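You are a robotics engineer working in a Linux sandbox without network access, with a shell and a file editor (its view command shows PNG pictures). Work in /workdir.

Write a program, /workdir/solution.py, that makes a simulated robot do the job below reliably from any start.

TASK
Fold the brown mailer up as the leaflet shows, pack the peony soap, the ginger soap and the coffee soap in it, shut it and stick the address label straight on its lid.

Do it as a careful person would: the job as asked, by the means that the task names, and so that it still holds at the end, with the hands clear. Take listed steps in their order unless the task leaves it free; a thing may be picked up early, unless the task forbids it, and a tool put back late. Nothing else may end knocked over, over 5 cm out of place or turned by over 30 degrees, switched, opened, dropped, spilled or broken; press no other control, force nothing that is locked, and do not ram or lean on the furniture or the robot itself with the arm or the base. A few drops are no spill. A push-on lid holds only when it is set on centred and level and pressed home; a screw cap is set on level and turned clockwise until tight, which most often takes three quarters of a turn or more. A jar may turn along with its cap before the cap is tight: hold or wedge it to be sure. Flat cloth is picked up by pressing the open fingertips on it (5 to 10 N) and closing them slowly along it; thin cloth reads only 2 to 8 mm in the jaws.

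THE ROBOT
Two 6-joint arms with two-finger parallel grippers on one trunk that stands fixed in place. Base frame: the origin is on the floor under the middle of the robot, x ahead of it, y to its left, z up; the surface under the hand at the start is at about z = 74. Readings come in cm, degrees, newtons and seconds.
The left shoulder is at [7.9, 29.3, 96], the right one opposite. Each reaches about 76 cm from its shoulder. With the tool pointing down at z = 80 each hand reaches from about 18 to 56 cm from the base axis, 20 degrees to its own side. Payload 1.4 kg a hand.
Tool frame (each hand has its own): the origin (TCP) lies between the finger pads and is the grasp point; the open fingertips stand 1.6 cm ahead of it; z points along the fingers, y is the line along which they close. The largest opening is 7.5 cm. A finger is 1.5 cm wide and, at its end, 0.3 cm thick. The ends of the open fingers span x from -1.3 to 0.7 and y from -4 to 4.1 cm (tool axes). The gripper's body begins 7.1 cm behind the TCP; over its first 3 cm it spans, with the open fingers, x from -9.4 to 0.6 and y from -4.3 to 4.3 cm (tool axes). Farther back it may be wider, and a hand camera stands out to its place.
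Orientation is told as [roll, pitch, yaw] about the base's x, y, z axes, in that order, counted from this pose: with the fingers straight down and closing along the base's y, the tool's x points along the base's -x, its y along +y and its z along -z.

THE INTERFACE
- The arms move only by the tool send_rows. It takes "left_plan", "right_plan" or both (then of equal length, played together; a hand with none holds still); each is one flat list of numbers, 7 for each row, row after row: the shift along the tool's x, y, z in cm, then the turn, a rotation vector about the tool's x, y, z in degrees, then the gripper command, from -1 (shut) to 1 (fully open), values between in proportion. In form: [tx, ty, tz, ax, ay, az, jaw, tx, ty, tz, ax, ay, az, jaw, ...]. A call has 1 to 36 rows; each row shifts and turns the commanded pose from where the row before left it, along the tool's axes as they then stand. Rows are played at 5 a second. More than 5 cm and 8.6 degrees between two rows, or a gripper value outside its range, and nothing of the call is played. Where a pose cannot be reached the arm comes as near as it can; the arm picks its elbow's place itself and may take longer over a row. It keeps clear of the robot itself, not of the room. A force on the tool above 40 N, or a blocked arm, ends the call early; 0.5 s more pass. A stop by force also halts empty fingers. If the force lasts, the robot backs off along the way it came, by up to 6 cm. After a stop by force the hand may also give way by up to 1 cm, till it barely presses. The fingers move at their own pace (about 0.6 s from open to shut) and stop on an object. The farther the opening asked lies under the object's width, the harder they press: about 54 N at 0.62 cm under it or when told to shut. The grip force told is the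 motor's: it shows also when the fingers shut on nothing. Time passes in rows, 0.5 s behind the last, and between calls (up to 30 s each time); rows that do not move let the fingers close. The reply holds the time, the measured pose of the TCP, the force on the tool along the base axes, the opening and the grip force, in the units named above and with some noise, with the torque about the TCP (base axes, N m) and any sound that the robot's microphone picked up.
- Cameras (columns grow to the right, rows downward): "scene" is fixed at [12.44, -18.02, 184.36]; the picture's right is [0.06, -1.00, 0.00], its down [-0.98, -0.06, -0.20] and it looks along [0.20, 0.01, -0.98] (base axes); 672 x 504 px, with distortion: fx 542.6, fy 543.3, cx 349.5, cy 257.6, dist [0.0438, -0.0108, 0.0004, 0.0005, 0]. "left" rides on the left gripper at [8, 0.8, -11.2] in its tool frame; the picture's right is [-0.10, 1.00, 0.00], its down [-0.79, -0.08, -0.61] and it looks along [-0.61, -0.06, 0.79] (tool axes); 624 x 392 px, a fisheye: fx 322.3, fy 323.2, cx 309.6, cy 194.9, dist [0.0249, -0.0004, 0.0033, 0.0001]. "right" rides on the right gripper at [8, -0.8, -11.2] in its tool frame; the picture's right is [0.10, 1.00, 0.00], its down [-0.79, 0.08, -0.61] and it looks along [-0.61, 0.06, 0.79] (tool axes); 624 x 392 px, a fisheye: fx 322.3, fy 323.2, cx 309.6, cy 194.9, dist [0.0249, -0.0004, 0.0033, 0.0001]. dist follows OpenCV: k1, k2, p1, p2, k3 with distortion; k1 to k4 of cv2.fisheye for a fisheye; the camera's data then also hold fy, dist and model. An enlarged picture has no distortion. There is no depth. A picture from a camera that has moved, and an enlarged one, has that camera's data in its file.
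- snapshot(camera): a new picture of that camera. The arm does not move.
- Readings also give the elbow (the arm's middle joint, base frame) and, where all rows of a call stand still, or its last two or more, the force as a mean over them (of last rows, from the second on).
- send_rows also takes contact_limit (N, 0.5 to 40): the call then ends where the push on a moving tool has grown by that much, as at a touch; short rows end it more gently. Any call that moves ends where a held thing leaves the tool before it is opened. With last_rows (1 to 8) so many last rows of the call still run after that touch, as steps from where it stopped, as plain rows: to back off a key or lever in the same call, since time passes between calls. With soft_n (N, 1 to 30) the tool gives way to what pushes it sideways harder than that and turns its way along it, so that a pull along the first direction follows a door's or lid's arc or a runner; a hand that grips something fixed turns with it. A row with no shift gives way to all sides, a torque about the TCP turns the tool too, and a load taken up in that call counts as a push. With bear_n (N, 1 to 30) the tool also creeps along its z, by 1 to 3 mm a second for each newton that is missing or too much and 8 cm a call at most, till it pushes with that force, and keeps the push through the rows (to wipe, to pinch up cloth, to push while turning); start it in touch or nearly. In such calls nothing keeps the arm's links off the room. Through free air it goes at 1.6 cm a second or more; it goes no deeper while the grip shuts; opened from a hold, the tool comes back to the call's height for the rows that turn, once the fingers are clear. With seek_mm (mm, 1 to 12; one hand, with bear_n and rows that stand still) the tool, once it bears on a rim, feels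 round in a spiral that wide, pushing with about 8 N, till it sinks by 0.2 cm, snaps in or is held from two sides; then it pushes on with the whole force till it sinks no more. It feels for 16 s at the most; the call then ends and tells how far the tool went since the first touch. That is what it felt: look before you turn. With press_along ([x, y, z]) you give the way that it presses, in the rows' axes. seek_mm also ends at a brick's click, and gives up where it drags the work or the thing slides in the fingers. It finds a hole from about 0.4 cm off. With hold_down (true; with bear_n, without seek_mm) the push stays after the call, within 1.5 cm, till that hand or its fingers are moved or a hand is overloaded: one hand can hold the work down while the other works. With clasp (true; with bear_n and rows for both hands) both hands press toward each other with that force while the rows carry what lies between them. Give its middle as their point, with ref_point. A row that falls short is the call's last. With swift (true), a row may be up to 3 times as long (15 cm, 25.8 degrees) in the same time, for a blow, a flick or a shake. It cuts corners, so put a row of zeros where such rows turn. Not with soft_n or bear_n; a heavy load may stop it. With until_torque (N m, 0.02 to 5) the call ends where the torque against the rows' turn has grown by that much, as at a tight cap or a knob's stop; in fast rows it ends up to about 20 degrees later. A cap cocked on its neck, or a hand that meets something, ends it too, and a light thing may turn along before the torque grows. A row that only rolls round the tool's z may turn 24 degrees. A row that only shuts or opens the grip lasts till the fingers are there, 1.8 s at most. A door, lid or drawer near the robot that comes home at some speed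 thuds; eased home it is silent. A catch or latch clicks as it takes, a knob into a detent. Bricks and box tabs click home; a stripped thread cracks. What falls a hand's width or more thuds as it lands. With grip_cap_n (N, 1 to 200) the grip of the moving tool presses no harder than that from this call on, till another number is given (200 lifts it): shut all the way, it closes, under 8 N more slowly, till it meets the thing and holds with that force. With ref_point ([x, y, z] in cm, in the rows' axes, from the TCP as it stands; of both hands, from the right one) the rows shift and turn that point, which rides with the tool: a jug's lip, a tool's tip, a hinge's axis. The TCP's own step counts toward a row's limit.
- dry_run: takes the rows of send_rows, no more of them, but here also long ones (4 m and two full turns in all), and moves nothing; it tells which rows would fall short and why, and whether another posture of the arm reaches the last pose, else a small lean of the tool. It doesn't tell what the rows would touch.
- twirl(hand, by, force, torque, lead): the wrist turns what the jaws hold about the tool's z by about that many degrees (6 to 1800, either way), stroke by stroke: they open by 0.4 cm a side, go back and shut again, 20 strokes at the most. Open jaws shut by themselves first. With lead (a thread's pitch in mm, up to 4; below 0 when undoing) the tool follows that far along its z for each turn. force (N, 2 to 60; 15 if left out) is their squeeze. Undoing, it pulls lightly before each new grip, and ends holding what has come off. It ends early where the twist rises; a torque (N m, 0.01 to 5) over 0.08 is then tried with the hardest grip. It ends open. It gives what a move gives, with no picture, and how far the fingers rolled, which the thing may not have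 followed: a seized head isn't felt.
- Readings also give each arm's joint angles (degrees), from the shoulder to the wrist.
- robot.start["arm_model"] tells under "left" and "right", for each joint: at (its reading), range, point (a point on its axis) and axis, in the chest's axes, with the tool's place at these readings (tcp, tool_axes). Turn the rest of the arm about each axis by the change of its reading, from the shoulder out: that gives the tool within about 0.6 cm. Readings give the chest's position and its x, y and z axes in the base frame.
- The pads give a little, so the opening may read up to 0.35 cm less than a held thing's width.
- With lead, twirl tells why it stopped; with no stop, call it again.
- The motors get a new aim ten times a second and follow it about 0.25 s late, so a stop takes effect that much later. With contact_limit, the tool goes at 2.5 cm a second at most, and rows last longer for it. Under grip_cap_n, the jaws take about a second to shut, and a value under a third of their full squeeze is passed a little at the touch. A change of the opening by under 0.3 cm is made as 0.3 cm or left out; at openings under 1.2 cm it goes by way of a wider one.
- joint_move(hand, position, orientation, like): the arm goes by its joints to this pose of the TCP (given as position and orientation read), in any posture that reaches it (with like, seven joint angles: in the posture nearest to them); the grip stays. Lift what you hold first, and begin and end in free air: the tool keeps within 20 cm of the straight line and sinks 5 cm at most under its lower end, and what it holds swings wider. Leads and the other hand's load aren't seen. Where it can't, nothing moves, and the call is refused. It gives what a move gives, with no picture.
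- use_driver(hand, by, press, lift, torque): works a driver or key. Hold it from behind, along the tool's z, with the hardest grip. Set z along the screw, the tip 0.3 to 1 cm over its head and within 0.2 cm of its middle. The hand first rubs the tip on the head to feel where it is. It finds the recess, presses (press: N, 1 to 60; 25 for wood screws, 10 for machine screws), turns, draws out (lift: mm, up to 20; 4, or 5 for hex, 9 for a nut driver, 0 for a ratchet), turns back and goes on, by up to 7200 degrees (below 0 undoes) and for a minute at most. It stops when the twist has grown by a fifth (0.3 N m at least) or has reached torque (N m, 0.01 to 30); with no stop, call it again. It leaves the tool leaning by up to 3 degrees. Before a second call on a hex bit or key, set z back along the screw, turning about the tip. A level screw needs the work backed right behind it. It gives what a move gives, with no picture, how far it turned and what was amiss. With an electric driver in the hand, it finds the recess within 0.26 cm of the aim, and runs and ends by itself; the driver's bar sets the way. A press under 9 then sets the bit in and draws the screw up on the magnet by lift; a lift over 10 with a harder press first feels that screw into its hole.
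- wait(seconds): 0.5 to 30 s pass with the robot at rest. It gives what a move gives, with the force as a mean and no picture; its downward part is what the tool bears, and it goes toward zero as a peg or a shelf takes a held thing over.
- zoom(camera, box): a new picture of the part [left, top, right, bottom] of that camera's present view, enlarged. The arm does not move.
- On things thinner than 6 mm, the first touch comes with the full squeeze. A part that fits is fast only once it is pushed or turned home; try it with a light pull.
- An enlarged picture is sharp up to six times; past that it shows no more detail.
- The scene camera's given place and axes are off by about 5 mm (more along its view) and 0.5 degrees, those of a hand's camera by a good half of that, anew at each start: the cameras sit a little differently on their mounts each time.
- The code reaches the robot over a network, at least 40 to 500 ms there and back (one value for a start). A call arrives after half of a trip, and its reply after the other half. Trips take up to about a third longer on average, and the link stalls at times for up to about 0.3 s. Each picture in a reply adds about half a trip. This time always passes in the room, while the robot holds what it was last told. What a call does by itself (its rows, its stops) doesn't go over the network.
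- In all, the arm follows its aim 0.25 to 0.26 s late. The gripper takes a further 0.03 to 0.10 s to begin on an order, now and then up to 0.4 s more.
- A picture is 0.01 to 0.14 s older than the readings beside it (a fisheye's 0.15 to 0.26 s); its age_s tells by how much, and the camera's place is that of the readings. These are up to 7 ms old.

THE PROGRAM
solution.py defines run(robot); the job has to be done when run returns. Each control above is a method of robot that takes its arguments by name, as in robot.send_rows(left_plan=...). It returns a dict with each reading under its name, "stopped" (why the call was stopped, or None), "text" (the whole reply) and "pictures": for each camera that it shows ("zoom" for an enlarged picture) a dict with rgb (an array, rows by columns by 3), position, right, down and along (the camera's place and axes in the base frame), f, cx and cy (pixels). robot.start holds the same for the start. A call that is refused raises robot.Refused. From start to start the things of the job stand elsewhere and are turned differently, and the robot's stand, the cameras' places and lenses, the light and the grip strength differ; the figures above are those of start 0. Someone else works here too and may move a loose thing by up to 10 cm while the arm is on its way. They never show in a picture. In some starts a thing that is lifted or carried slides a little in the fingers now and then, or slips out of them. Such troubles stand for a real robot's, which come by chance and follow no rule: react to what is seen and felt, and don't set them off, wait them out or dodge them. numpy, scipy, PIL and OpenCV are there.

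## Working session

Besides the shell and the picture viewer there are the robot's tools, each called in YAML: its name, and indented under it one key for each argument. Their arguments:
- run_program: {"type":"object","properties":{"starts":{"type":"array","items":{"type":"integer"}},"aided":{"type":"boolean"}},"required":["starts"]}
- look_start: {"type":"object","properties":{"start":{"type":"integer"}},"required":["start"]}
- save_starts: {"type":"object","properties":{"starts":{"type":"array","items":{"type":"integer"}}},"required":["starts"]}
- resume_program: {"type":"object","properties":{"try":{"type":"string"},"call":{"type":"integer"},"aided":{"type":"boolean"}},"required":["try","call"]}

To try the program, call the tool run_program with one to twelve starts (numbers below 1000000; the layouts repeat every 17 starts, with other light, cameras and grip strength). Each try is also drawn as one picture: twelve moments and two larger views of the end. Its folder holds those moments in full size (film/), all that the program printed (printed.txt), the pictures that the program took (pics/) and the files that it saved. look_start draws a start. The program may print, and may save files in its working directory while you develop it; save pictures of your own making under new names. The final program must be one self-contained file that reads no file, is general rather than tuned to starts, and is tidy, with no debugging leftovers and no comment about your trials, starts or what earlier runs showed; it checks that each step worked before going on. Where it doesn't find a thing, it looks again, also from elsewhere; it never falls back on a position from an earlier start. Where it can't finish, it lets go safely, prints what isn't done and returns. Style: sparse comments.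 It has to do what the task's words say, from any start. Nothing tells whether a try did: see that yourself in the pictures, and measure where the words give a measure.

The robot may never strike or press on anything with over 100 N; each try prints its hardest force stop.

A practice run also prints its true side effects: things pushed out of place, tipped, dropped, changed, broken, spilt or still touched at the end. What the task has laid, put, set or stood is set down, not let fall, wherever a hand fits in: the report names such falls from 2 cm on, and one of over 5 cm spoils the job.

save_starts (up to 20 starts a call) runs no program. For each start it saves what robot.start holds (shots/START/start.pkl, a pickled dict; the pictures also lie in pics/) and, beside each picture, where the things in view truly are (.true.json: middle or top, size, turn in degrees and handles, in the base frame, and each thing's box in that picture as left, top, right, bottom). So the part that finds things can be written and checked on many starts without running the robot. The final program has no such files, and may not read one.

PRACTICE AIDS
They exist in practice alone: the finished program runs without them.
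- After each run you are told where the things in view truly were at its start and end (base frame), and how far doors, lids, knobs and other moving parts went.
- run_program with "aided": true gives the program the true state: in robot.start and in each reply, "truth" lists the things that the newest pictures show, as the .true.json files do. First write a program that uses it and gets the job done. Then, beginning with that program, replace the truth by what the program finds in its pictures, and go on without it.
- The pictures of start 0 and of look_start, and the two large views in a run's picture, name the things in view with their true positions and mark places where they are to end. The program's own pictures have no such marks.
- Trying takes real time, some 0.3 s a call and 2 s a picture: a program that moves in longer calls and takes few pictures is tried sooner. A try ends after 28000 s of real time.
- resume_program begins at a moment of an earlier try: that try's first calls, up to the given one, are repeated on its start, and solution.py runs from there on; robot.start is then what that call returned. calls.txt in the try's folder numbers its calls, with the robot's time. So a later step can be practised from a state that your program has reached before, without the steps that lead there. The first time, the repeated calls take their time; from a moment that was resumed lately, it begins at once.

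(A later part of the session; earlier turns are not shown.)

```bash
cd /workdir && cat src/a_geom.py src/c_robot.py
```

```text
import copy
import itertools
import re

import cv2
import numpy as np
from scipy import ndimage, optimize, spatial
from scipy.spatial.transform import Rotation

HANDS = ("left", "right")
SIDE = {"left": 1.0, "right": -1.0}
OTHER = {"left": "right", "right": "left"}
TOOL_DOWN = np.diag([-1.0, 1.0, -1.0])
EX, EY, EZ = np.eye(3)
TABLE = 74.0
OPEN = 7.5


class Failed(Exception):
    """The job can't be finished."""


class Lost(Exception):
    """The mailer is not in the pictures."""


def vec(*a):
    return np.array(a, float)


def norm(v):
    return np.linalg.norm(v, axis=-1)


def unit(v):
    v = np.asarray(v, float)
    return v / np.maximum(norm(v), 1e-12)[..., None]


def dot(a, b):
    return np.sum(a * b, axis=-1)


def sin(a):
    return np.sin(np.radians(a))


def cos(a):
    return np.cos(np.radians(a))


def atan2(y, x):
    return np.degrees(np.arctan2(y, x))


def wrap(a, period=360.0):
    return (a + period / 2) % period - period / 2


def from_rotvec(v):
    return cv2.Rodrigues(np.radians(np.asarray(v, float)))[0]


def rot(axis, angle):
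    return from_rotvec(unit(axis) * angle)


def rotvec(R):
    return Rotation.from_matrix(R).as_rotvec(degrees=True)


def pose(p=(0, 0, 0), R=None):
    T = np.eye(4)
    T[:3, 3] = p
    if R is not None:
        T[:3, :3] = R
    return T


def inv(T):
    return pose(-T[:3, :3].T @ T[:3, 3], T[:3, :3].T)


def apply(T, P):
    return np.asarray(P, float) @ T[:3, :3].T + T[:3, 3]


def turn_about(point, axis, angle):
    R = rot(axis, angle)
    return pose(point - R @ np.asarray(point, float), R)


def shifted(T, d):
    return pose(T[:3, 3] + d, T[:3, :3])


def nudged(T, twist):
    """T shifted and turned about its own origin, along the base axes."""
    return pose(T[:3, 3] + twist[:3], from_rotvec(twist[3:]) @ T[:3, :3])


def twist_between(A, B):
    return np.r_[B[:3, 3] - A[:3, 3], rotvec(B[:3, :3] @ A[:3, :3].T)]


def blend(A, B, s):
    return nudged(A, s * twist_between(A, B))


def gap(A, B):
    return norm(twist_between(A, B).reshape(2, 3))


def heading(T):
    return atan2(T[1, 0], T[0, 0])


def on_table(x, y, turn):
    """The frame of one place on the table, or of many."""
    T = np.zeros(np.shape(x) + (4, 4)) + pose(TABLE * EZ)
    T[..., 0, 0] = T[..., 1, 1] = cos(turn)
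    T[..., 1, 0], T[..., 0, 1], T[..., 0, 3], T[..., 1, 3] = sin(turn), -sin(turn), x, y
    return T


def spot_of(T):
    return vec(T[0, 3], T[1, 3], heading(T))


def spots(*ranges):
    """All combinations of the values in some ranges, each given as (first, last, step)."""
    axes = [np.arange(first, last + 1e-6, step) for first, last, step in ranges]
    return np.stack(np.meshgrid(*axes, indexing="ij"), -1).reshape(-1, len(ranges))


def spots_round(spot, far, step, turn, turn_step):
    return spot + spots((-far, far, step), (-far, far, step), (-turn, turn, turn_step))


def laid_at(where, points):
    """Points of a thing, for each of many spots (x, y, turn) that it may lie at."""
    T = on_table(*np.moveaxis(where, -1, 0))
    return np.asarray(points, float) @ np.swapaxes(T[..., :3, :3], -1, -2) + T[..., None, :3, 3]


class Kinematics:
    """Closed-form inverse kinematics of one arm, from the robot's own arm model."""

    def __init__(self, model, chest):
        keep = [0, 1, 3, 4, 5, 6]
        self.q0 = np.array(model["at"])[keep]
        self.range = np.array(model["range"])[keep]
        self.point = np.array(model["point"])[keep] + chest
        self.axis = unit(np.array(model["axis"])[keep])
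        u, _, v = np.linalg.svd(np.array(model["tool_axes"]).T)
        self.tool0 = pose(np.array(model["tcp"]) + chest, u @ v)
        p, a = self.point, self.axis
        wrist = p[4] + a[4] * ((p[5] - p[4]) @ a[4])
        self.wrist_in_tool = apply(inv(self.tool0), wrist)
        self.shoulder = vec(norm((p[1] - p[0])[:2]), p[1][2])
        self.length = norm(np.cross(np.diff([p[1], p[2], p[3], wrist], axis=0), a[1]))
        probe = vec(0, 20, 90, 40, 90, 0)
        self.zero = self.angles(self.tool(probe))[0]
        self.sign = np.sign(wrap(self.angles(self.tool(probe + 1))[0] - self.zero))
        self.zero -= self.sign * probe

    def frames(self, q):
        T, out = np.eye(4), []
        for p, a, d in zip(self.point, self.axis, q - self.q0):
            T = T @ turn_about(p, a, d)
            out.append(T)
        return np.array(out)

    def tool(self, q):
        return self.frames(q)[-1] @ self.tool0

    def joints(self, q):
        """A point on each joint's axis, the axes, and the tool's pose."""
        F = self.frames(q)
        R = F[:, :3, :3]
        return dot(R, self.point[:, None]) + F[:, :3, 3], dot(R, self.axis[:, None]), F[-1] @ self.tool0

    def angles(self, T):
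        """The angles between the links for one or many tool poses, and the reach that is left."""
        x, y, z = (T[..., :3, k] for k in range(3))
        w = T[..., :3, :3] @ self.wrist_in_tool + T[..., :3, 3] - self.point[0] * (1, 1, 0)
        radial = unit(w * (1, 1, 0))
        lateral = radial @ ((0, 1, 0), (-1, 0, 0), (0, 0, 0))
        slope = atan2(z[..., 2], dot(z, radial))
        a, b, c = self.length
        out, up = dot(w, radial) - c * cos(slope) - self.shoulder[0], w[..., 2] - c * sin(slope) - self.shoulder[1]
        span = np.hypot(out, up)
        upper, lower = (np.degrees(np.arccos(np.clip((u * u + span * span - v * v) / (2 * u * span), -1, 1)))
                        for u, v in ((a, b), (b, a)))
        line = atan2(up, out)
        across = sin(slope)[..., None] * radial - cos(slope)[..., None] * EZ
        return np.stack([atan2(w[..., 1], w[..., 0]), line + upper, -upper - lower, slope - line + lower,
                         np.degrees(np.arcsin(dot(z, lateral))), atan2(dot(across, y), dot(across, x))], -1), a + b - span

    def limb(self, T):
        """For each of many tool poses: four points along the forearm, then three from the wrist to the hand."""
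        yaw, upper, bend = self.angles(T)[0].T[:3]
        link = [np.column_stack([cos(yaw) * cos(a), sin(yaw) * cos(a), sin(a)]) for a in (0 * upper, upper, upper + bend)]
        elbow = vec(*self.point[0, :2], self.shoulder[1]) + self.shoulder[0] * link[0] + self.length[0] * link[1]
        hand = [T[:, :3, :3] @ (self.wrist_in_tool + z * EZ) + T[:, :3, 3] for z in (0, 4.6)]
        return np.stack([elbow + s * self.length[1] * link[2] for s in np.linspace(0, 1, 5)] + hand, axis=1)

    def solve(self, T):
        angles, slack = self.angles(T)
        middle = self.range.mean(axis=1)
        return middle + wrap(self.sign * (angles - self.zero) - middle), slack

    def margin(self, T, offsets=0.0):
        """Degrees to the nearest joint limit; below zero the pose is out of reach."""
        q, slack = self.solve(T)
        q = q - offsets
        return np.minimum(np.minimum(q - self.range[:, 0], self.range[:, 1] - q).min(axis=-1), 10 * (slack - 0.5))


def read_pose(reply, hand):
    R = Rotation.from_euler("xyz", reply[hand + "_orientation"], degrees=True).as_matrix()
    return pose(reply[hand + "_position"], R @ TOOL_DOWN)


def screw(axis, point, origin):
    """Twist about origin of a one-degree turn about each given line."""
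    axis = np.atleast_2d(axis)
    return np.hstack([np.radians(np.cross(axis, origin - point)), axis]).T


def slide(direction):
    direction = np.atleast_2d(direction)
    return np.hstack([direction, 0 * direction]).T


class Step:
    """A pose of the hand, its opening, and the force and torque (N cm) that it is to exert at a point of it."""

    def __init__(self, T, opening=None, force=(0, 0, 0), point=(0.3, 0, 1.6), torque=(0, 0, 0)):
        self.T, self.opening = T, opening
        self.load = np.r_[force, np.cross(T[:3, :3] @ point, force) + torque].astype(float)

    def placed(self, frame, opening=None):
        step = Step(frame @ self.T, opening if self.opening is None else self.opening)
        step.load = (self.load.reshape(2, 3) @ frame[:3, :3].T).ravel()
        return step

    def mirrored(self, side):
        M = np.diag([1.0, side, 1.0, 1.0])
        step = Step(M @ self.T @ M, self.opening)
        step.load = self.load * (1, side, 1, side, 1, side)
        return step

    def toward(self, other, s):
        step = Step(blend(self.T, other.T, s), self.opening + s * (other.opening - self.opening))
        step.load = self.load + s * (other.load - self.load)
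        return step


def as_steps(path):
    return [g if isinstance(g, Step) else Step(g) for g in (path if isinstance(path, list) else [path])]


class Arm:
    """One arm: where it truly is, given its readings, and what to command to get it somewhere."""

    LAG = vec(0.32, 1.1, 0.87, 0.75, 0.6, 0.63)
    BIAS = vec(0, -0.13, -0.2, -0.1, 0, 0)
    STIFFNESS = vec(140, 140, 140, 17.5, 17.5, 17.5)
    PLAY = vec(0.22, 0.08, 0.06, 0.0, 0.08, 0.1)
    # Joint offsets, sag, link lengths, base shift, tool shift, passing error, camera mount.
    SPREAD = np.r_[1.3, 2.0, 2.5, 2.5, 2.0, 3.0, [0.7] * 3, [0.2] * 3, [0.5] * 3, [0.1] * 3,
                   [0.07] * 3, [0.15] * 3, [0.17] * 3, [0.2] * 3]
    PASSING, MOUNT = slice(18, 24), slice(24, 30)

    def __init__(self, name, start):
        self.name = name
        self.kin = Kinematics(start["arm_model"][name], np.array(start["chest position"]))
        self.error = np.zeros(len(self.SPREAD))
        self.aim = self.read = read_pose(start, name)
        self.eye = inv(self.read) @ Camera(start["pictures"][name]).T
        self.q = self.want = self.kin.solve(self.read)[0]
        self.way = np.zeros(6)
        self.trim = np.zeros((2, 6))
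        self.step = Step(self.read, OPEN)
        self.width = OPEN
        self.adrift = False

    def model(self, q, way, with_slopes=False):
        e = self.error
        points, axes, T = self.kin.joints(q)
        load = np.cross(apply(T, (-3, 0, -10)) - points[1:4], -EZ) @ axes[1] / 30
        points, axes, T = self.kin.joints(q + e[:6] + np.r_[0, e[6:9] * load, 0, 0] - self.PLAY * way)
        shifts = slide(np.vstack([unit(np.diff(points[1:5], axis=0)), np.eye(3), T[:3, :3].T]))
        true = nudged(T, shifts @ e[9:18] + e[self.PASSING])
        if not with_slopes:
            return true
        turns = screw(axes, points, T[:3, 3])
        return true, np.hstack([turns, turns[:, 1:4] * load, shifts, np.eye(6)])

    def camera_pose(self, q):
        """The hand camera's true pose, and how its twist depends on the arm's errors."""
        T, slopes = self.model(q, self.push(), True)
        C = T @ nudged(self.eye, self.error[self.MOUNT])
        carry = np.hstack([slide(np.eye(3)), screw(np.eye(3), T[:3, 3], C[:3, 3])])
        return C, np.hstack([carry @ slopes, np.kron(np.eye(2), T[:3, :3])])

    def push(self):
        return np.tanh((self.kin.solve(self.aim)[0] - self.q) / 0.3)

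    @property
    def goal(self):
        return self.step.T

    @property
    def at(self):
        return self.model(self.q, self.push())

    def update(self, reply):
        self.read = read_pose(reply, self.name)
        self.q = self.kin.solve(self.read)[0]
        self.width = reply[self.name + "_width"]

    def reading_for(self, T, way):
        guess = T
        for _ in range(3):
            q = self.kin.solve(guess)[0]
            guess = guess @ inv(self.model(q, way)) @ T
        return guess

    def margin(self, T):
        return self.kin.margin(T, self.error[:6]) if T.ndim > 2 else self.kin.margin(self.reading_for(T, 0.0))

    def rows(self, steps):
        """Commanded poses for steps; each joint is led by what its friction and its load hold it back."""
        out, want, way = [], self.want, self.way
        for step in steps:
            q = self.kin.solve(self.reading_for(step.T, 0.0))[0]
            loaded = q + step.load @ self.jacobian(q) / self.STIFFNESS
            way = np.clip(way + (loaded - want) / 0.15, -1, 1)
            self.trim = self.trim * np.exp(-np.abs(loaded - want) / 6)
            want = loaded
            led = np.clip(loaded + self.lead(q, way), *(self.kin.range + (0.3, -0.3)).T)
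            out.append((self.kin.tool(led), step, want, way))
        return out

    def jacobian(self, q):
        points, axes, T = self.kin.joints(q)
        return np.hstack([np.cross(axes, T[:3, 3] - points), axes]).T

    def exerted(self, point=(0.3, 0, 1.6)):
        """The force at a point of the hand that best explains how far the joints are held back."""
        J = self.jacobian(self.q)
        J = J[:3] + np.cross(J[3:].T, self.read[:3, :3] @ point).T
        behind = self.kin.solve(self.aim)[0] - self.q - self.BIAS - 0.7 * self.LAG * self.way
        return np.linalg.lstsq((J / self.STIFFNESS / self.LAG).T, behind / self.LAG, rcond=None)[0]

    def lead(self, q, way):
        points, axes, T = self.kin.joints(q)
        lever = np.abs(np.cross(apply(T, (-3, 0, -10)) - points, EZ) @ axes[1])
        lag = self.LAG + self.PLAY + (0, 0.033 * (lever[1] - 35), 0, 0.02 * lever[3], 0, 0)
        return way * (lag + np.where(way > 0, *self.trim)) + self.BIAS

    def miss(self):
        tips = [apply(T, [(0, 4, 1.6), (0, -4, 1.6)]) for T in (self.goal, self.at)]
        return norm(tips[0] - tips[1]).max()

    def correct(self):
        """Adds to each joint's lead what it fell short by in free air, or turns a joint round that went well past."""
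        short = self.kin.solve(self.reading_for(self.goal, 0.0))[0] - (self.q - self.PLAY * self.push())
        self.way = self.way.copy()
        for j, size in enumerate((0.2, 0.2, 0.25, 0.4, 0.4, 0.8)):
            if abs(self.way[j]) > 0.99 and self.way[j] * short[j] > 0:
                self.trim[int(short[j] < 0), j] += 0.8 * abs(short[j])
            elif abs(short[j]) > size:
                self.way[j] = np.sign(short[j])
                self.trim[int(short[j] < 0), j] = -0.15
        self.trim = np.clip(self.trim, -0.8, 0.8)

    def let_be(self):
        self.aim, self.want, self.way = self.read, self.q, np.zeros(6)
        self.step = Step(self.at, self.step.opening)


class Arms:
    """Turns paths of true hand poses into rows and keeps track of what was commanded."""

    def __init__(self, robot):
        self.robot = robot
        self.reply = robot.start
        self.arm = {h: Arm(h, robot.start) for h in HANDS}
        self.sounds = ""

    def __getitem__(self, hand):
        return self.arm[hand]

    def note(self, reply):
        self.reply = reply
        self.sounds += " ".join(line for line in reply["text"].splitlines() if line.startswith("heard"))
        for arm in self.arm.values():
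            arm.update(reply)

    def play(self, steps, **options):
        """Plays steps for one or both hands. Returns False where the call ended early."""
        rows = {h: self[h].rows(s) for h, s in steps.items()}
        fine, last = [], {h: self[h].aim for h in rows}
        for row in zip(*rows.values()):
            far = np.max([gap(last[h], r[0]) for h, r in zip(rows, row)], axis=0)
            n = int(max(1, np.ceil(far[0] / 4.9), np.ceil(far[1] / 8.5)))
            fine += [{h: (blend(last[h], r[0], (i + 1) / n), *r[1:]) for h, r in zip(rows, row)} for i in range(n)]
            last = {h: r[0] for h, r in zip(rows, row)}
        for first in range(0, len(fine), 36):
            part, plans = fine[first:first + 36], {}
            for h in rows:
                aims = [self[h].aim] + [row[h][0] for row in part]
                plans[h + "_plan"] = []
                for before, after, row in zip(aims, aims[1:], part):
                    change = inv(before) @ after
                    jaw = np.clip(2 * row[h][1].opening / OPEN - 1, -1, 1)
                    plans[h + "_plan"] += [round(float(x), 4) for x in (*change[:3, 3], *rotvec(change[:3, :3]), jaw)]
            reply = self.robot.send_rows(**plans, **options)
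            ended = re.search(r"(?:as far as the arm can:|stopped in) row (\d+)", reply["text"])
            for h, row in part[min(int(ended.group(1)), len(part)) - 1 if ended else -1].items():
                self[h].aim, self[h].step, self[h].want, self[h].way = row
            self.note(reply)
            if "now the measured one" in reply["text"]:
                idle = {h: self[h].step for h in HANDS if h not in rows}
                for hand, arm in self.arm.items():
                    load = norm(arm.step.load[:3])
                    arm.let_be()
                    arm.adrift |= load > 2
                    if load > 18 or hand in rows and "left the tool" not in reply["text"]:
                        self.anchor(hand)
                if "left the tool" in reply["text"]:
                    left = fine[first + min(int(ended.group(1)), len(part)) - 1:]
                    return self.play({h: [idle[h] if h in idle else row[h][1] for row in left] for h in HANDS}, **options)
                if idle:
                    self.play({h: [step] * 2 for h, step in idle.items()})
            for hand in re.findall(r"(left|right) hand out of reach", reply["text"]):
                self.anchor(hand)
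            if ended or reply["stopped"]:
                return False
        return True

    def anchor(self, hand):
        """Makes the commanded pose known again after the arm has fallen short of it or sprung back from a stop."""
        self[hand].let_be()
        position, orientation, joints = (self.reply[f"{hand}_{name}"] for name in ("position", "orientation", "joint angles"))
        try:
            self.note(self.robot.joint_move(hand=hand, position=position, orientation=orientation, like=joints))
            self[hand].adrift = False
        except self.robot.Refused:
            pass

    def move(self, paths, frame=np.eye(4), speed=20.0, spin=40.0, rest=0, **options):
        """Moves hands in step through lists of steps or plain poses, given in a frame."""
        paths = {h: as_steps(p) for h, p in paths.items()}
        last = {h: self[h].step for h in paths}
        steps = {h: [] for h in paths}
        for k in range(max(map(len, paths.values()))):
            goals = {h: p[min(k, len(p) - 1)].placed(frame, last[h].opening) for h, p in paths.items()}
            far = np.max([gap(last[h].T, goals[h].T) for h in paths], axis=0)
            n = int(max(1, np.ceil(5 * far[0] / speed - 0.05), np.ceil(5 * far[1] / spin - 0.05)))
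            for h in paths:
                steps[h] += [last[h].toward(goals[h], (i + 1) / n) for i in range(n)]
            last = goals
        return self.play({h: s + s[-1:] * rest for h, s in steps.items()}, **options)

    def settle(self, *hands, within=0.3):
        for _ in range(2):
            off = [h for h in hands if self[h].miss() > within]
            if not off:
                break
            for h in off:
                self[h].correct()
            self.play({h: [self[h].step] * 2 for h in off})

    def grip(self, openings, **options):
        steps = {h: self[h].step.placed(np.eye(4)) for h in openings}
        for h, opening in openings.items():
            steps[h].opening = opening
        self.play({h: [step] for h, step in steps.items()}, **options)

    def wait(self, seconds):
        self.note(self.robot.wait(seconds=seconds))
```

```bash
cd /workdir && cat src/h_job.py src/i_move.py
```

```text
def facing(along, closing):
    """Tool axes for fingers that point along one direction and close along another."""
    z = unit(along)
    y = unit(closing - z * dot(z, np.asarray(closing, float)))
    return np.column_stack([np.cross(y, z), y, z])


def tilted(yaw=0.0, lean=0.0, toward=0.0):
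    """Tool axes: fingers down, turned by yaw, then leant so that they point toward a compass direction."""
    return rot(rot(EZ, toward) @ -EY, lean) @ rot(EZ, yaw) @ TOOL_DOWN


def tip_of(T, opening, finger):
    """Where a fingertip (1 or -1 along the tool's y, 0 for the middle) is."""
    return apply(T, (0.3, finger * (opening / 2 + 0.12) if finger else 0, 1.6))


def touch(place, R, opening=None, finger=0, force=(0, 0, 0), torque=(0, 0, 0)):
    """The step that puts a fingertip at a place."""
    tip = tip_of(np.eye(4), opening, finger)
    return Step(pose(np.asarray(place, float) - R @ tip, R), opening, force, tip, torque)


def lifted(step, by, opening=None):
    return Step(shifted(step.T, by), step.opening if opening is None else opening)


def backed(step, by, opening=None):
    return lifted(step, -by * step.T[:3, 2], opening)


def both(path):
    return dict.fromkeys(HANDS, path)


def sweep(start, end, step=10):
    return np.linspace(start, end, int(np.ceil(abs(end - start) / step)) + 1)


def own(hand, name):
    """A panel's name, given its name in the mirror image that the hand's steps are written in."""
    return re.sub("left|right", lambda m: hand if m.group() == "left" else OTHER[hand], name)


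def off_trunk(hand, step, where):
    """How far a hand stays ahead of the robot's trunk, for each of many spots of the step's frame."""
    parts = hand_parts(hand, 0)
    whole, palm = (laid_at(where, apply(step.T, points))[..., 0].min(axis=1) for points in (np.vstack(parts), parts[4]))
    return np.minimum(whole - 14, palm - 18.4)


PARK = touch((2, 16, 13), tilted(-80, 22, -85), OPEN)
OVERSEE = touch((-3, 17, 12), tilted(-30, 27, -40), OPEN)
REST = touch((33, 34, 95), tilted(-20, 10, 0), OPEN)
SURVEY = [touch((32, 19, 97), tilted(-30, 10, 0), OPEN), touch((42, 30, 94), tilted(-85, 26, 0), OPEN),
          touch((42, 35, 95), tilted(0, 14, 0), OPEN), touch((40, 45, 93), tilted(-70, 28, 35), OPEN),
          touch((47, 25, 96), tilted(-40, 30, 0), OPEN), touch((30, 38, 95), tilted(-50, 8, 0), OPEN)]
SOAP_SPOTS = spots((18, 76, 1.2), (-14, 56, 1.2), (0, 165, 15))
LABEL_SPOTS = spots((22, 64, 1.5), (-54, -8, 1.5), (-60, 60, 10))
SOAPS = ("peony", "ginger", "coffee")
EASY = 14.0


class Job:
    """What is known of the things on the table, and the means to look and move in the mailer's frame.

    Steps in that frame are written for the left hand and mirrored for the right.
    """

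    def __init__(self, robot):
        self.robot = robot
        self.arms = Arms(robot)
        self.track = Tracker(self.arms)
        self.room = self.label = self.packing = None
        self.soaps, self.locked, self.packed, self.shifts, self.misses = {}, [], [], [], []
        self.calibrated = self.labelled = False

    @property
    def place(self):
        return self.track.place

    @property
    def angles(self):
        return self.track.angles

    def picture(self, hand):
        return View(hand, self.robot.snapshot(camera=hand)["pictures"][hand], self.arms)

    def glance(self, *hands, moved=(0.5, 2), shapes=()):
        """Refines the estimate of a mailer that a hand holds."""
        self.track.may_have_moved(*moved)
        self.track.fit([self.picture(hand) for hand in hands], shapes)

    def look(self, *hands, shapes=()):
        """Brings the mailer's estimate up to date. Returns False where it lay somewhere else than expected."""
        self.views = [self.picture(hand) for hand in hands]
        spot = spot_of(self.place)
        where = spots_round(spot, 12, 1.5, 24, 4)
        scores = mailer_scores(self.views, self.place, self.angles, where)
        near = scores[np.all(np.abs(where - spot) < (2, 2, 5), axis=1)].max()
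        if scores.max() < 0.1:
            raise Lost
        stayed = near > 0.65 * scores.max() or scores.max() < 0.2
        where = spots_round(where[np.argmax(scores)], 1.5, 0.5, 4, 1)
        outlined = on_table(*where[np.argmax(mailer_scores(self.views, self.place, self.angles, where))])
        before = self.track.kept()
        share = self.track.fit(self.views, shapes) if stayed else -1
        if share < 0.5:
            first = self.track.kept()
            self.track.restore(before)
            self.track.place = outlined
            self.track.may_have_moved(1, 3)
            if self.track.fit(self.views, shapes) < share:
                self.track.restore(first)
        S(self, 'seek %.2f %.2f' % (near, scores.max()), [])
        return stayed

    def measure(self, hand, name, angles):
        self.look(hand, shapes=[{name: a} for a in angles])
        return self.angles[name]

    def move(self, paths, **options):
        paths = {h: [step.mirrored(SIDE[h]) for step in as_steps(p)] for h, p in paths.items()}
        return self.arms.move(paths, self.place, **options)

    def local(self, hand, step):
        """A step in the base frame as it is written in the mailer's."""
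        return step.placed(inv(self.place)).mirrored(SIDE[hand])

    def at(self, hand):
        return self.local(hand, Step(self.arms[hand].at)).T

    def step(self, hand):
        return self.local(hand, self.arms[hand].step)

    def angles_for(self, hand):
        """The creases' angles as they are in the mirror image that the hand's steps are written in."""
        return {name: self.angles[own(hand, name)] for name in CREASES}

    def travel(self, goals, height=9.5):
        """Moves hands over the mailer, with the fingertips at least this high on the way."""
        paths = {}
        for hand, goal in goals.items():
            if self.arms[hand].adrift:
                self.arms.anchor(hand)
            here = Step(self.at(hand), self.arms[hand].step.opening)
            if np.any(gap(self.step(hand).T, goal.T) > (0.3, 1)) or here.opening != goal.opening:
                paths[hand] = [lifted(s, EZ * max(0, height + 1.6 - s.T[2, 3])) for s in (here, goal)] + [goal]
        if paths:
            self.move(paths, rest=2)

    def rest(self, *hands):
        self.travel({h: self.local(h, REST.mirrored(SIDE[h])) for h in hands})

    def margin(self, hand, path):
        return min(self.arms[hand].margin(self.place @ step.mirrored(SIDE[hand]).T) for step in as_steps(path))

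    def reach(self, hand, steps):
        """How much steps in the base frame have to spare, as in ease, with nothing but the robot itself in the way."""
        return min(min(self.arms[hand].margin(step.T), 5 * off_trunk(hand, step, np.zeros((1, 3)))[0]) for step in steps)

    def ease(self, keys, where, blocks=(), apart=0):
        """How much hand poses have to spare, for each of many spots of their frame: in degrees of joint travel,
        with a centimetre of room counted as five degrees. Any two of them are to keep the forearms so far apart."""
        frames, least = on_table(*where.T), np.full(len(where), EASY)
        keys = [(hand, step.mirrored(SIDE[hand])) for hand, step in keys]
        for hand, step in keys:
            least = np.minimum(least, self.arms[hand].margin(frames @ step.T))
        for hand, step in keys:
            live = least > -15
            points = laid_at(where[live], apply(step.T, hand_points(hand, step.opening)))
            spare = 5 * np.minimum(self.room.clearance(points, blocks), off_trunk(hand, step, where[live]))
            for tip in (tip_of(step.T, step.opening, finger) for finger in (1, -1)):
                if tip[2] < 0.55:
                    inset = self.room.inset(laid_at(where[live], [tip])[:, 0])
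                    spare = np.minimum(spare, 5 * np.maximum(inset, -inset - 1.5))
            least[live] = np.minimum(least[live], spare)
        live = least > -15
        limbs = [[self.arms[h].kin.limb(frames[live] @ step.T) for hand, step in keys if hand == h and apart] for h in HANDS]
        for left, right in itertools.product(*limbs):
            gaps = norm(left[:, :, None] - right[:, None])
            least[live] = np.minimum(least[live], 5 * (np.minimum(gaps[:, :4].min(axis=(1, 2)), gaps[..., :4].min(axis=(1, 2))) - apart))
        return least


def sight_soaps(job, views, kinds):
    """Notes where the wanted soaps lie, each from the picture that shows it best."""
    seen = [find_soaps(view, view.without(job.place, job.angles), SOAP_SPOTS) for view in views]
    for kind in kinds:
        fits = [found[kind] for found in seen if kind in found]
        if fits:
            job.soaps[kind] = max(fits, key=lambda fit: fit[0])[1]


def sight_label(view, where):
    """The label's pose on its feeder and how well it fits."""
    spot, score = find_label(view, where)
    T, share = fit_label(view, shifted(on_table(*spot), LABEL_Z * EZ), vec(2, 2, 0.5, 1.5, 1.5, 8))
    return T, score * share


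def survey(job):
    """Looks the table over till the blank, the soaps and the label are found."""
    job.arms.move({h: shifted(job.arms[h].goal, 2 * EZ) for h in HANDS})
    views, placed, labels = [], False, []
    for k, step in enumerate(SURVEY):
        job.arms.move({h: step.mirrored(SIDE[h]) for h in HANDS}, rest=3)
        views += [job.picture(h) for h in HANDS]
        if k < 2:
            continue
        if not placed:
            spot, score = find_mailer(views, {})
            if score < 0.4:
                continue
            placed, job.track.place = True, on_table(*spot)
            for hand in HANDS:
                job.track.fit_mount(hand, [view for view in views if view.source == hand])
            job.track.fit(views)
        fresh = views[2 * len(labels):]
        sight_soaps(job, fresh[::2], [kind for kind in SOAPS if kind not in job.soaps])
        labels += [sight_label(view, LABEL_SPOTS) for view in fresh[1::2]]
        job.label, fit = max(labels, key=lambda label: label[1])
        if len(job.soaps) == len(SOAPS) and fit > 0.33:
            job.room = Room(views, job.place, job.soaps.values(), job.label)
            return
    raise Failed("the blank, the label or a soap was not found")


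def calibrate(job):
    """Looks at the blank from close by in several postures, to learn the arms' errors."""
    for yaw, lean, *tip in ((-80, 15, 0, 17, 12), (-20, 10, -1, 14, 11), (-110, 30, 2, 13, 10), (-60, 20, 1, 16, 12)):
        job.travel(both(touch(tip, tilted(yaw, lean, -60), OPEN)))
        job.look(*HANDS)
    job.calibrated = True


PLACES = spots((33, 48, 1.5), (-8, 24, 2), (-25, 25, 5))
BASE_CORNERS = box_corners((-HALF_X, HALF_X), (-HALF_Y, HALF_Y), (0,))


def outline(shape):
    return edge_points(shape)[::5]


class Task:
    """A part of the job. It can be done in several ways; keys are the hand poses that a way depends on."""

    shape, ways, tries, tried, apart = {}, [None], 4, (), 17
    soap = mapped = None
    overhang = 0.0

    def ease(self, job, where):
        """For each way and each spot of the mailer, how much there is to spare."""
        room = np.minimum(job.room.clearance(laid_at(where, outline(self.shape))) + 0.5,
                          job.room.inset(laid_at(where, BASE_CORNERS)).min(axis=1) + self.overhang)
        return np.minimum([job.ease(self.keys(way), where, apart=self.apart) for way in self.ways], 6 * room)

    def way(self, job, spot):
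        """The easiest way; those that were tried in vain count less."""
        tried = [sum(way is other for other in self.tried) for way in self.ways]
        return self.ways[np.argmax(self.ease(job, spot[None])[:, 0] - 2.5 * np.array(tried))]


def soaps_covered(job, shape, where, stuck):
    """How many soaps would be in the way, for each spot of the mailer. Those that can't be moved count far more."""
    points = laid_at(where, np.vstack([outline(shape), (0, HALF_Y + 1 if shape else INNER_END + 2, 0)]))
    return np.sum([(soap_block(spot).distance(points).min(axis=1) < 1.8) * (20 if kind in stuck else 1)
                   for kind, spot in job.soaps.items()], axis=0)


def behind_lid(soap, where):
    """Whether the upright lid would keep the hand from a soap, for each spot of the mailer."""
    X, Y = (np.linalg.inv(on_table(*where.T)) @ vec(*soap[:2], TABLE, 1))[:, :2].T
    return (X > 0) & (X < HALF_X + 22) & (np.abs(Y) < WING_END + 5)


def plan(job, tasks, stuck):
    """A spot for the mailer for each task, with room to spare and few moves. The first is None if it can stay."""
    here = spot_of(job.place)
    where = np.vstack([here, PLACES])
    apart = norm((where[:, None] - where) * (1, 1, 0.3))
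    cost, onward, covered = np.zeros(len(where)), [], {}
    for task in tasks[::-1]:
        if len(task.shape) not in covered:
            covered[len(task.shape)] = 7 * soaps_covered(job, task.shape, where, stuck)
        moving = (apart > 0) * (9 + 0.15 * apart) + covered[len(task.shape)] * ((apart > 0) | (task is tasks[0]))
        if task.mapped is None:
            task.mapped = task.ease(job, PLACES).max(axis=0)
        ease = np.r_[task.ease(job, here[None]).max(), task.mapped]
        cost = cost + 0.12 * (EASY - ease) ** 2 + 8 * np.maximum(0, 4 - ease) + 0.02 * norm((where - (39, 1, 0)) * (1, 1, 0.5))
        if job.locked and task.soap in job.soaps:
            cost = cost + 30 * behind_lid(job.soaps[task.soap], where)
        total = cost + moving
        cost = total.min(axis=1)
        onward.append(total.argmin(axis=1))
    chosen = [0]
    for step in onward[::-1]:
        chosen.append(step[chosen[-1]])
    return where[chosen[1:]], chosen[1] != 0


def route_to(job, target):
    """Spots along a way for the mailer to a target, round whatever stands on the table."""
    start = spot_of(job.place)
    vias = spots((-9, 9, 3), (-9, 9, 3), (0, 1, 0.125))
    vias = vias * (1, 1, 0) + start + (target - start) * np.column_stack([0.5 + 0 * vias[:, :2], vias[:, 2]])
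    s = np.linspace(0, 1, 13)[:, None, None]
    routes = np.swapaxes(np.vstack([start + s * (vias - start), vias + s[1:] * (target - vias)]), 0, 1)
    spare = np.minimum(job.room.clearance(laid_at(routes, outline(job.angles))),
                       job.room.inset(laid_at(routes, BASE_CORNERS)).min(axis=-1) + 2)
    lacking = np.maximum(0, np.minimum(2.5, np.linspace(spare[0, 0], spare[0, -1], spare.shape[1])) - spare)
    steps = norm(np.diff(routes, axis=1) * (1, 1, 0.35))
    return routes[np.argmin(steps.sum(axis=1) + 0.5 * (steps ** 2).sum(axis=1) + 3 * (lacking ** 2).sum(axis=1))]


def slide_blank(job, route):
    """Slides the blank under two fingertips, as far along a route as they can take it in one stroke."""
    handles = [(0, 14), (0, -14), (1, 8), (1, -8)]
    flat = max(job.angles.values()) < 8
    if flat:
        handles += [(0, 21), (0, -21), (0, 0), (-9, 7), (-9, -7), (9, 12), (9, -12), (18, 7), (18, -7), (18, 0), (26, 0)]
    tips = laid_at(route, [(*handle, CARD) for handle in handles])
    strokes = {}
    for hand in HANDS:
        strokes[hand] = []
        for k in range(len(handles)):
            options = []
            for lean in (10, 19, 30)[:2 + flat]:
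                R = tilted(0, lean, -50)
                where = tips[:, k] * (1, 1, 0)
                ease = np.minimum(job.ease([(hand, touch(0.6 * EZ, R, 0))], where), 5 * job.room.inset(where))
                options.append((np.minimum.accumulate(ease), R))
            strokes[hand].append(max(options, key=lambda option: option[0].clip(0, 8).sum()))

    def reach(pair):
        a, b = pair
        ease = np.minimum(strokes["left"][a][0], strokes["right"][b][0])
        return np.sum(np.minimum.accumulate(np.minimum(ease, 5 * (tips[:, a, 1] - tips[:, b, 1] - 19))) > 5)

    pair = max(np.ndindex(len(handles), len(handles)), key=reach)
    count, pair = reach(pair), dict(zip(HANDS, pair))
    if count < 2:
        raise Failed("the blank lies out of reach")

    def pressing(hand, n, force=(0, 0, 0)):
        return touch(tips[n, pair[hand]], Step(pose(R=strokes[hand][pair[hand]][1])).mirrored(SIDE[hand]).T[:3, :3], 0, force=force)

    job.travel({h: job.local(h, lifted(pressing(h, 0), 9 * EZ, OPEN)) for h in HANDS})
    before = job.place
    if not job.look(*HANDS) or norm(job.place[:3, 3] - before[:3, 3]) > 2:
        return
    tips = apply(job.place @ inv(before), tips[:1]) * np.linspace(1, 0, len(tips))[:, None, None] \
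        + tips - tips[:1] * np.linspace(1, 0, len(tips))[:, None, None]
    job.arms.move({h: [lifted(pressing(h, 0), z * EZ) for z in (4, 1.2)] for h in HANDS}, speed=12, rest=1)
    job.arms.move({h: [pressing(h, 0), pressing(h, 0, -5 * EZ)] for h in HANDS}, speed=4, rest=1)
    held = [apply(inv(job.place) @ job.arms[h].at, (0.3, 0, 1.6)) for h in HANDS]
    marks = np.unique(np.r_[np.arange(0, count, 3), count - 1])
    job.arms.move({h: [pressing(h, b, 2.3 * unit(tips[b, pair[h]] - tips[a, pair[h]]) - 5 * EZ) for a, b in zip(marks, marks[1:])]
                   for h in HANDS}, speed=7, rest=2)
    S(job, 'slid', HANDS)
    ends = [apply(job.arms[h].at, (0.3, 0, 1.6)) for h in HANDS]
    turn = atan2(*(ends[0] - ends[1])[1::-1]) - atan2(*(held[0] - held[1])[1::-1])
    job.track.place = on_table(*(np.mean(ends, axis=0) - rot(EZ, turn) @ np.mean(held, axis=0))[:2], turn)
    job.arms.move({h: [Step(job.arms[h].at, 0), Step(shifted(job.arms[h].at, 3 * EZ), 0),
                       Step(shifted(job.arms[h].at, 10 * EZ), OPEN)] for h in HANDS}, speed=14, rest=2)
    job.track.may_have_moved(1, 4)
    job.look(*HANDS)


def at_side(y, z, tilt, lean, opening, force=(0, 0)):
    """The step with the inner fingertip at a place in the box's cross-section."""
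    return touch((0.3 + (lean - 12) / 16, y, z), rot(EX, -tilt) @ tilted(0, lean, 0), opening, -1, (0, *force))


def astride_side(z, opening, press=0.0):
    """The step with a side wall between the fingers, leant so far that the palm reaches the wall's top."""
    return Step(at_side(10.5 - opening / 2, z, 0, 46, opening).T, opening, -press * EZ, (0.4, 0, -7))


def take_wall(job, hand):
    """Grips a locked side wall. Returns whether it is between the fingers."""
    job.travel({hand: astride_side(9.5, 4.5)})
    job.move({hand: [astride_side(6, 3.5), astride_side(2.6, 2.8)]}, speed=10, rest=1)
    job.arms.grip({hand: 0})
    S(job, 'wall', [hand])
    return job.arms[hand].width > 0.45


def let_go(job, hands, opening=3.5, by=8 * EZ):
    steps = {h: Step(job.at(h), opening) for h in hands}
    job.move({h: [job.step(h).toward(Step(step.T, job.step(h).opening), x) for x in (0.4, 0.8, 1, 1)]
              + [step, step, lifted(step, by)] for h, step in steps.items()}, speed=14)


def oversee(job, moved=(0.6, 2), shapes=()):
    job.travel(both(OVERSEE))
    job.track.may_have_moved(*moved)
    return job.look(*HANDS, shapes=shapes)


def carry_box(job, route):
    """Slides the box along a route by a locked side wall."""
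    hand = job.locked[0]
    job.rest(OTHER[hand])
    if take_wall(job, hand):
        grasp = inv(job.place) @ job.arms[hand].at
        job.arms.move({hand: [on_table(*spot) @ grasp for spot in route[6::6]]}, speed=10, spin=20, rest=2)
        job.track.place = on_table(*spot_of(job.arms[hand].at @ inv(grasp)))
    let_go(job, [hand])
    oversee(job, (1, 3))


def beside_box(away=0.0, push=0.0):
    return at_side(HALF_Y + 0.3 + away, 3.8, 22, 14, 0, (-push, 0))


def clasp_box(job, route):
    """Slides the shut box along a route between the two hands."""
    job.travel(both(lifted(beside_box(2), 6 * EZ)))
    job.move(both([beside_box(1.5), beside_box(0.3), beside_box(), beside_box(0, 6)]), speed=8, rest=1)
    job.arms.move({h: [beside_box(0, 6).mirrored(SIDE[h]).placed(on_table(*spot)) for spot in route[6::6]] for h in HANDS},
                  speed=7, spin=15, rest=2)
    job.track.place = on_table(*route[-1])
    job.move(both([beside_box(), beside_box(2), lifted(beside_box(2), 6 * EZ)]), speed=10)
    oversee(job, (1, 3))
```

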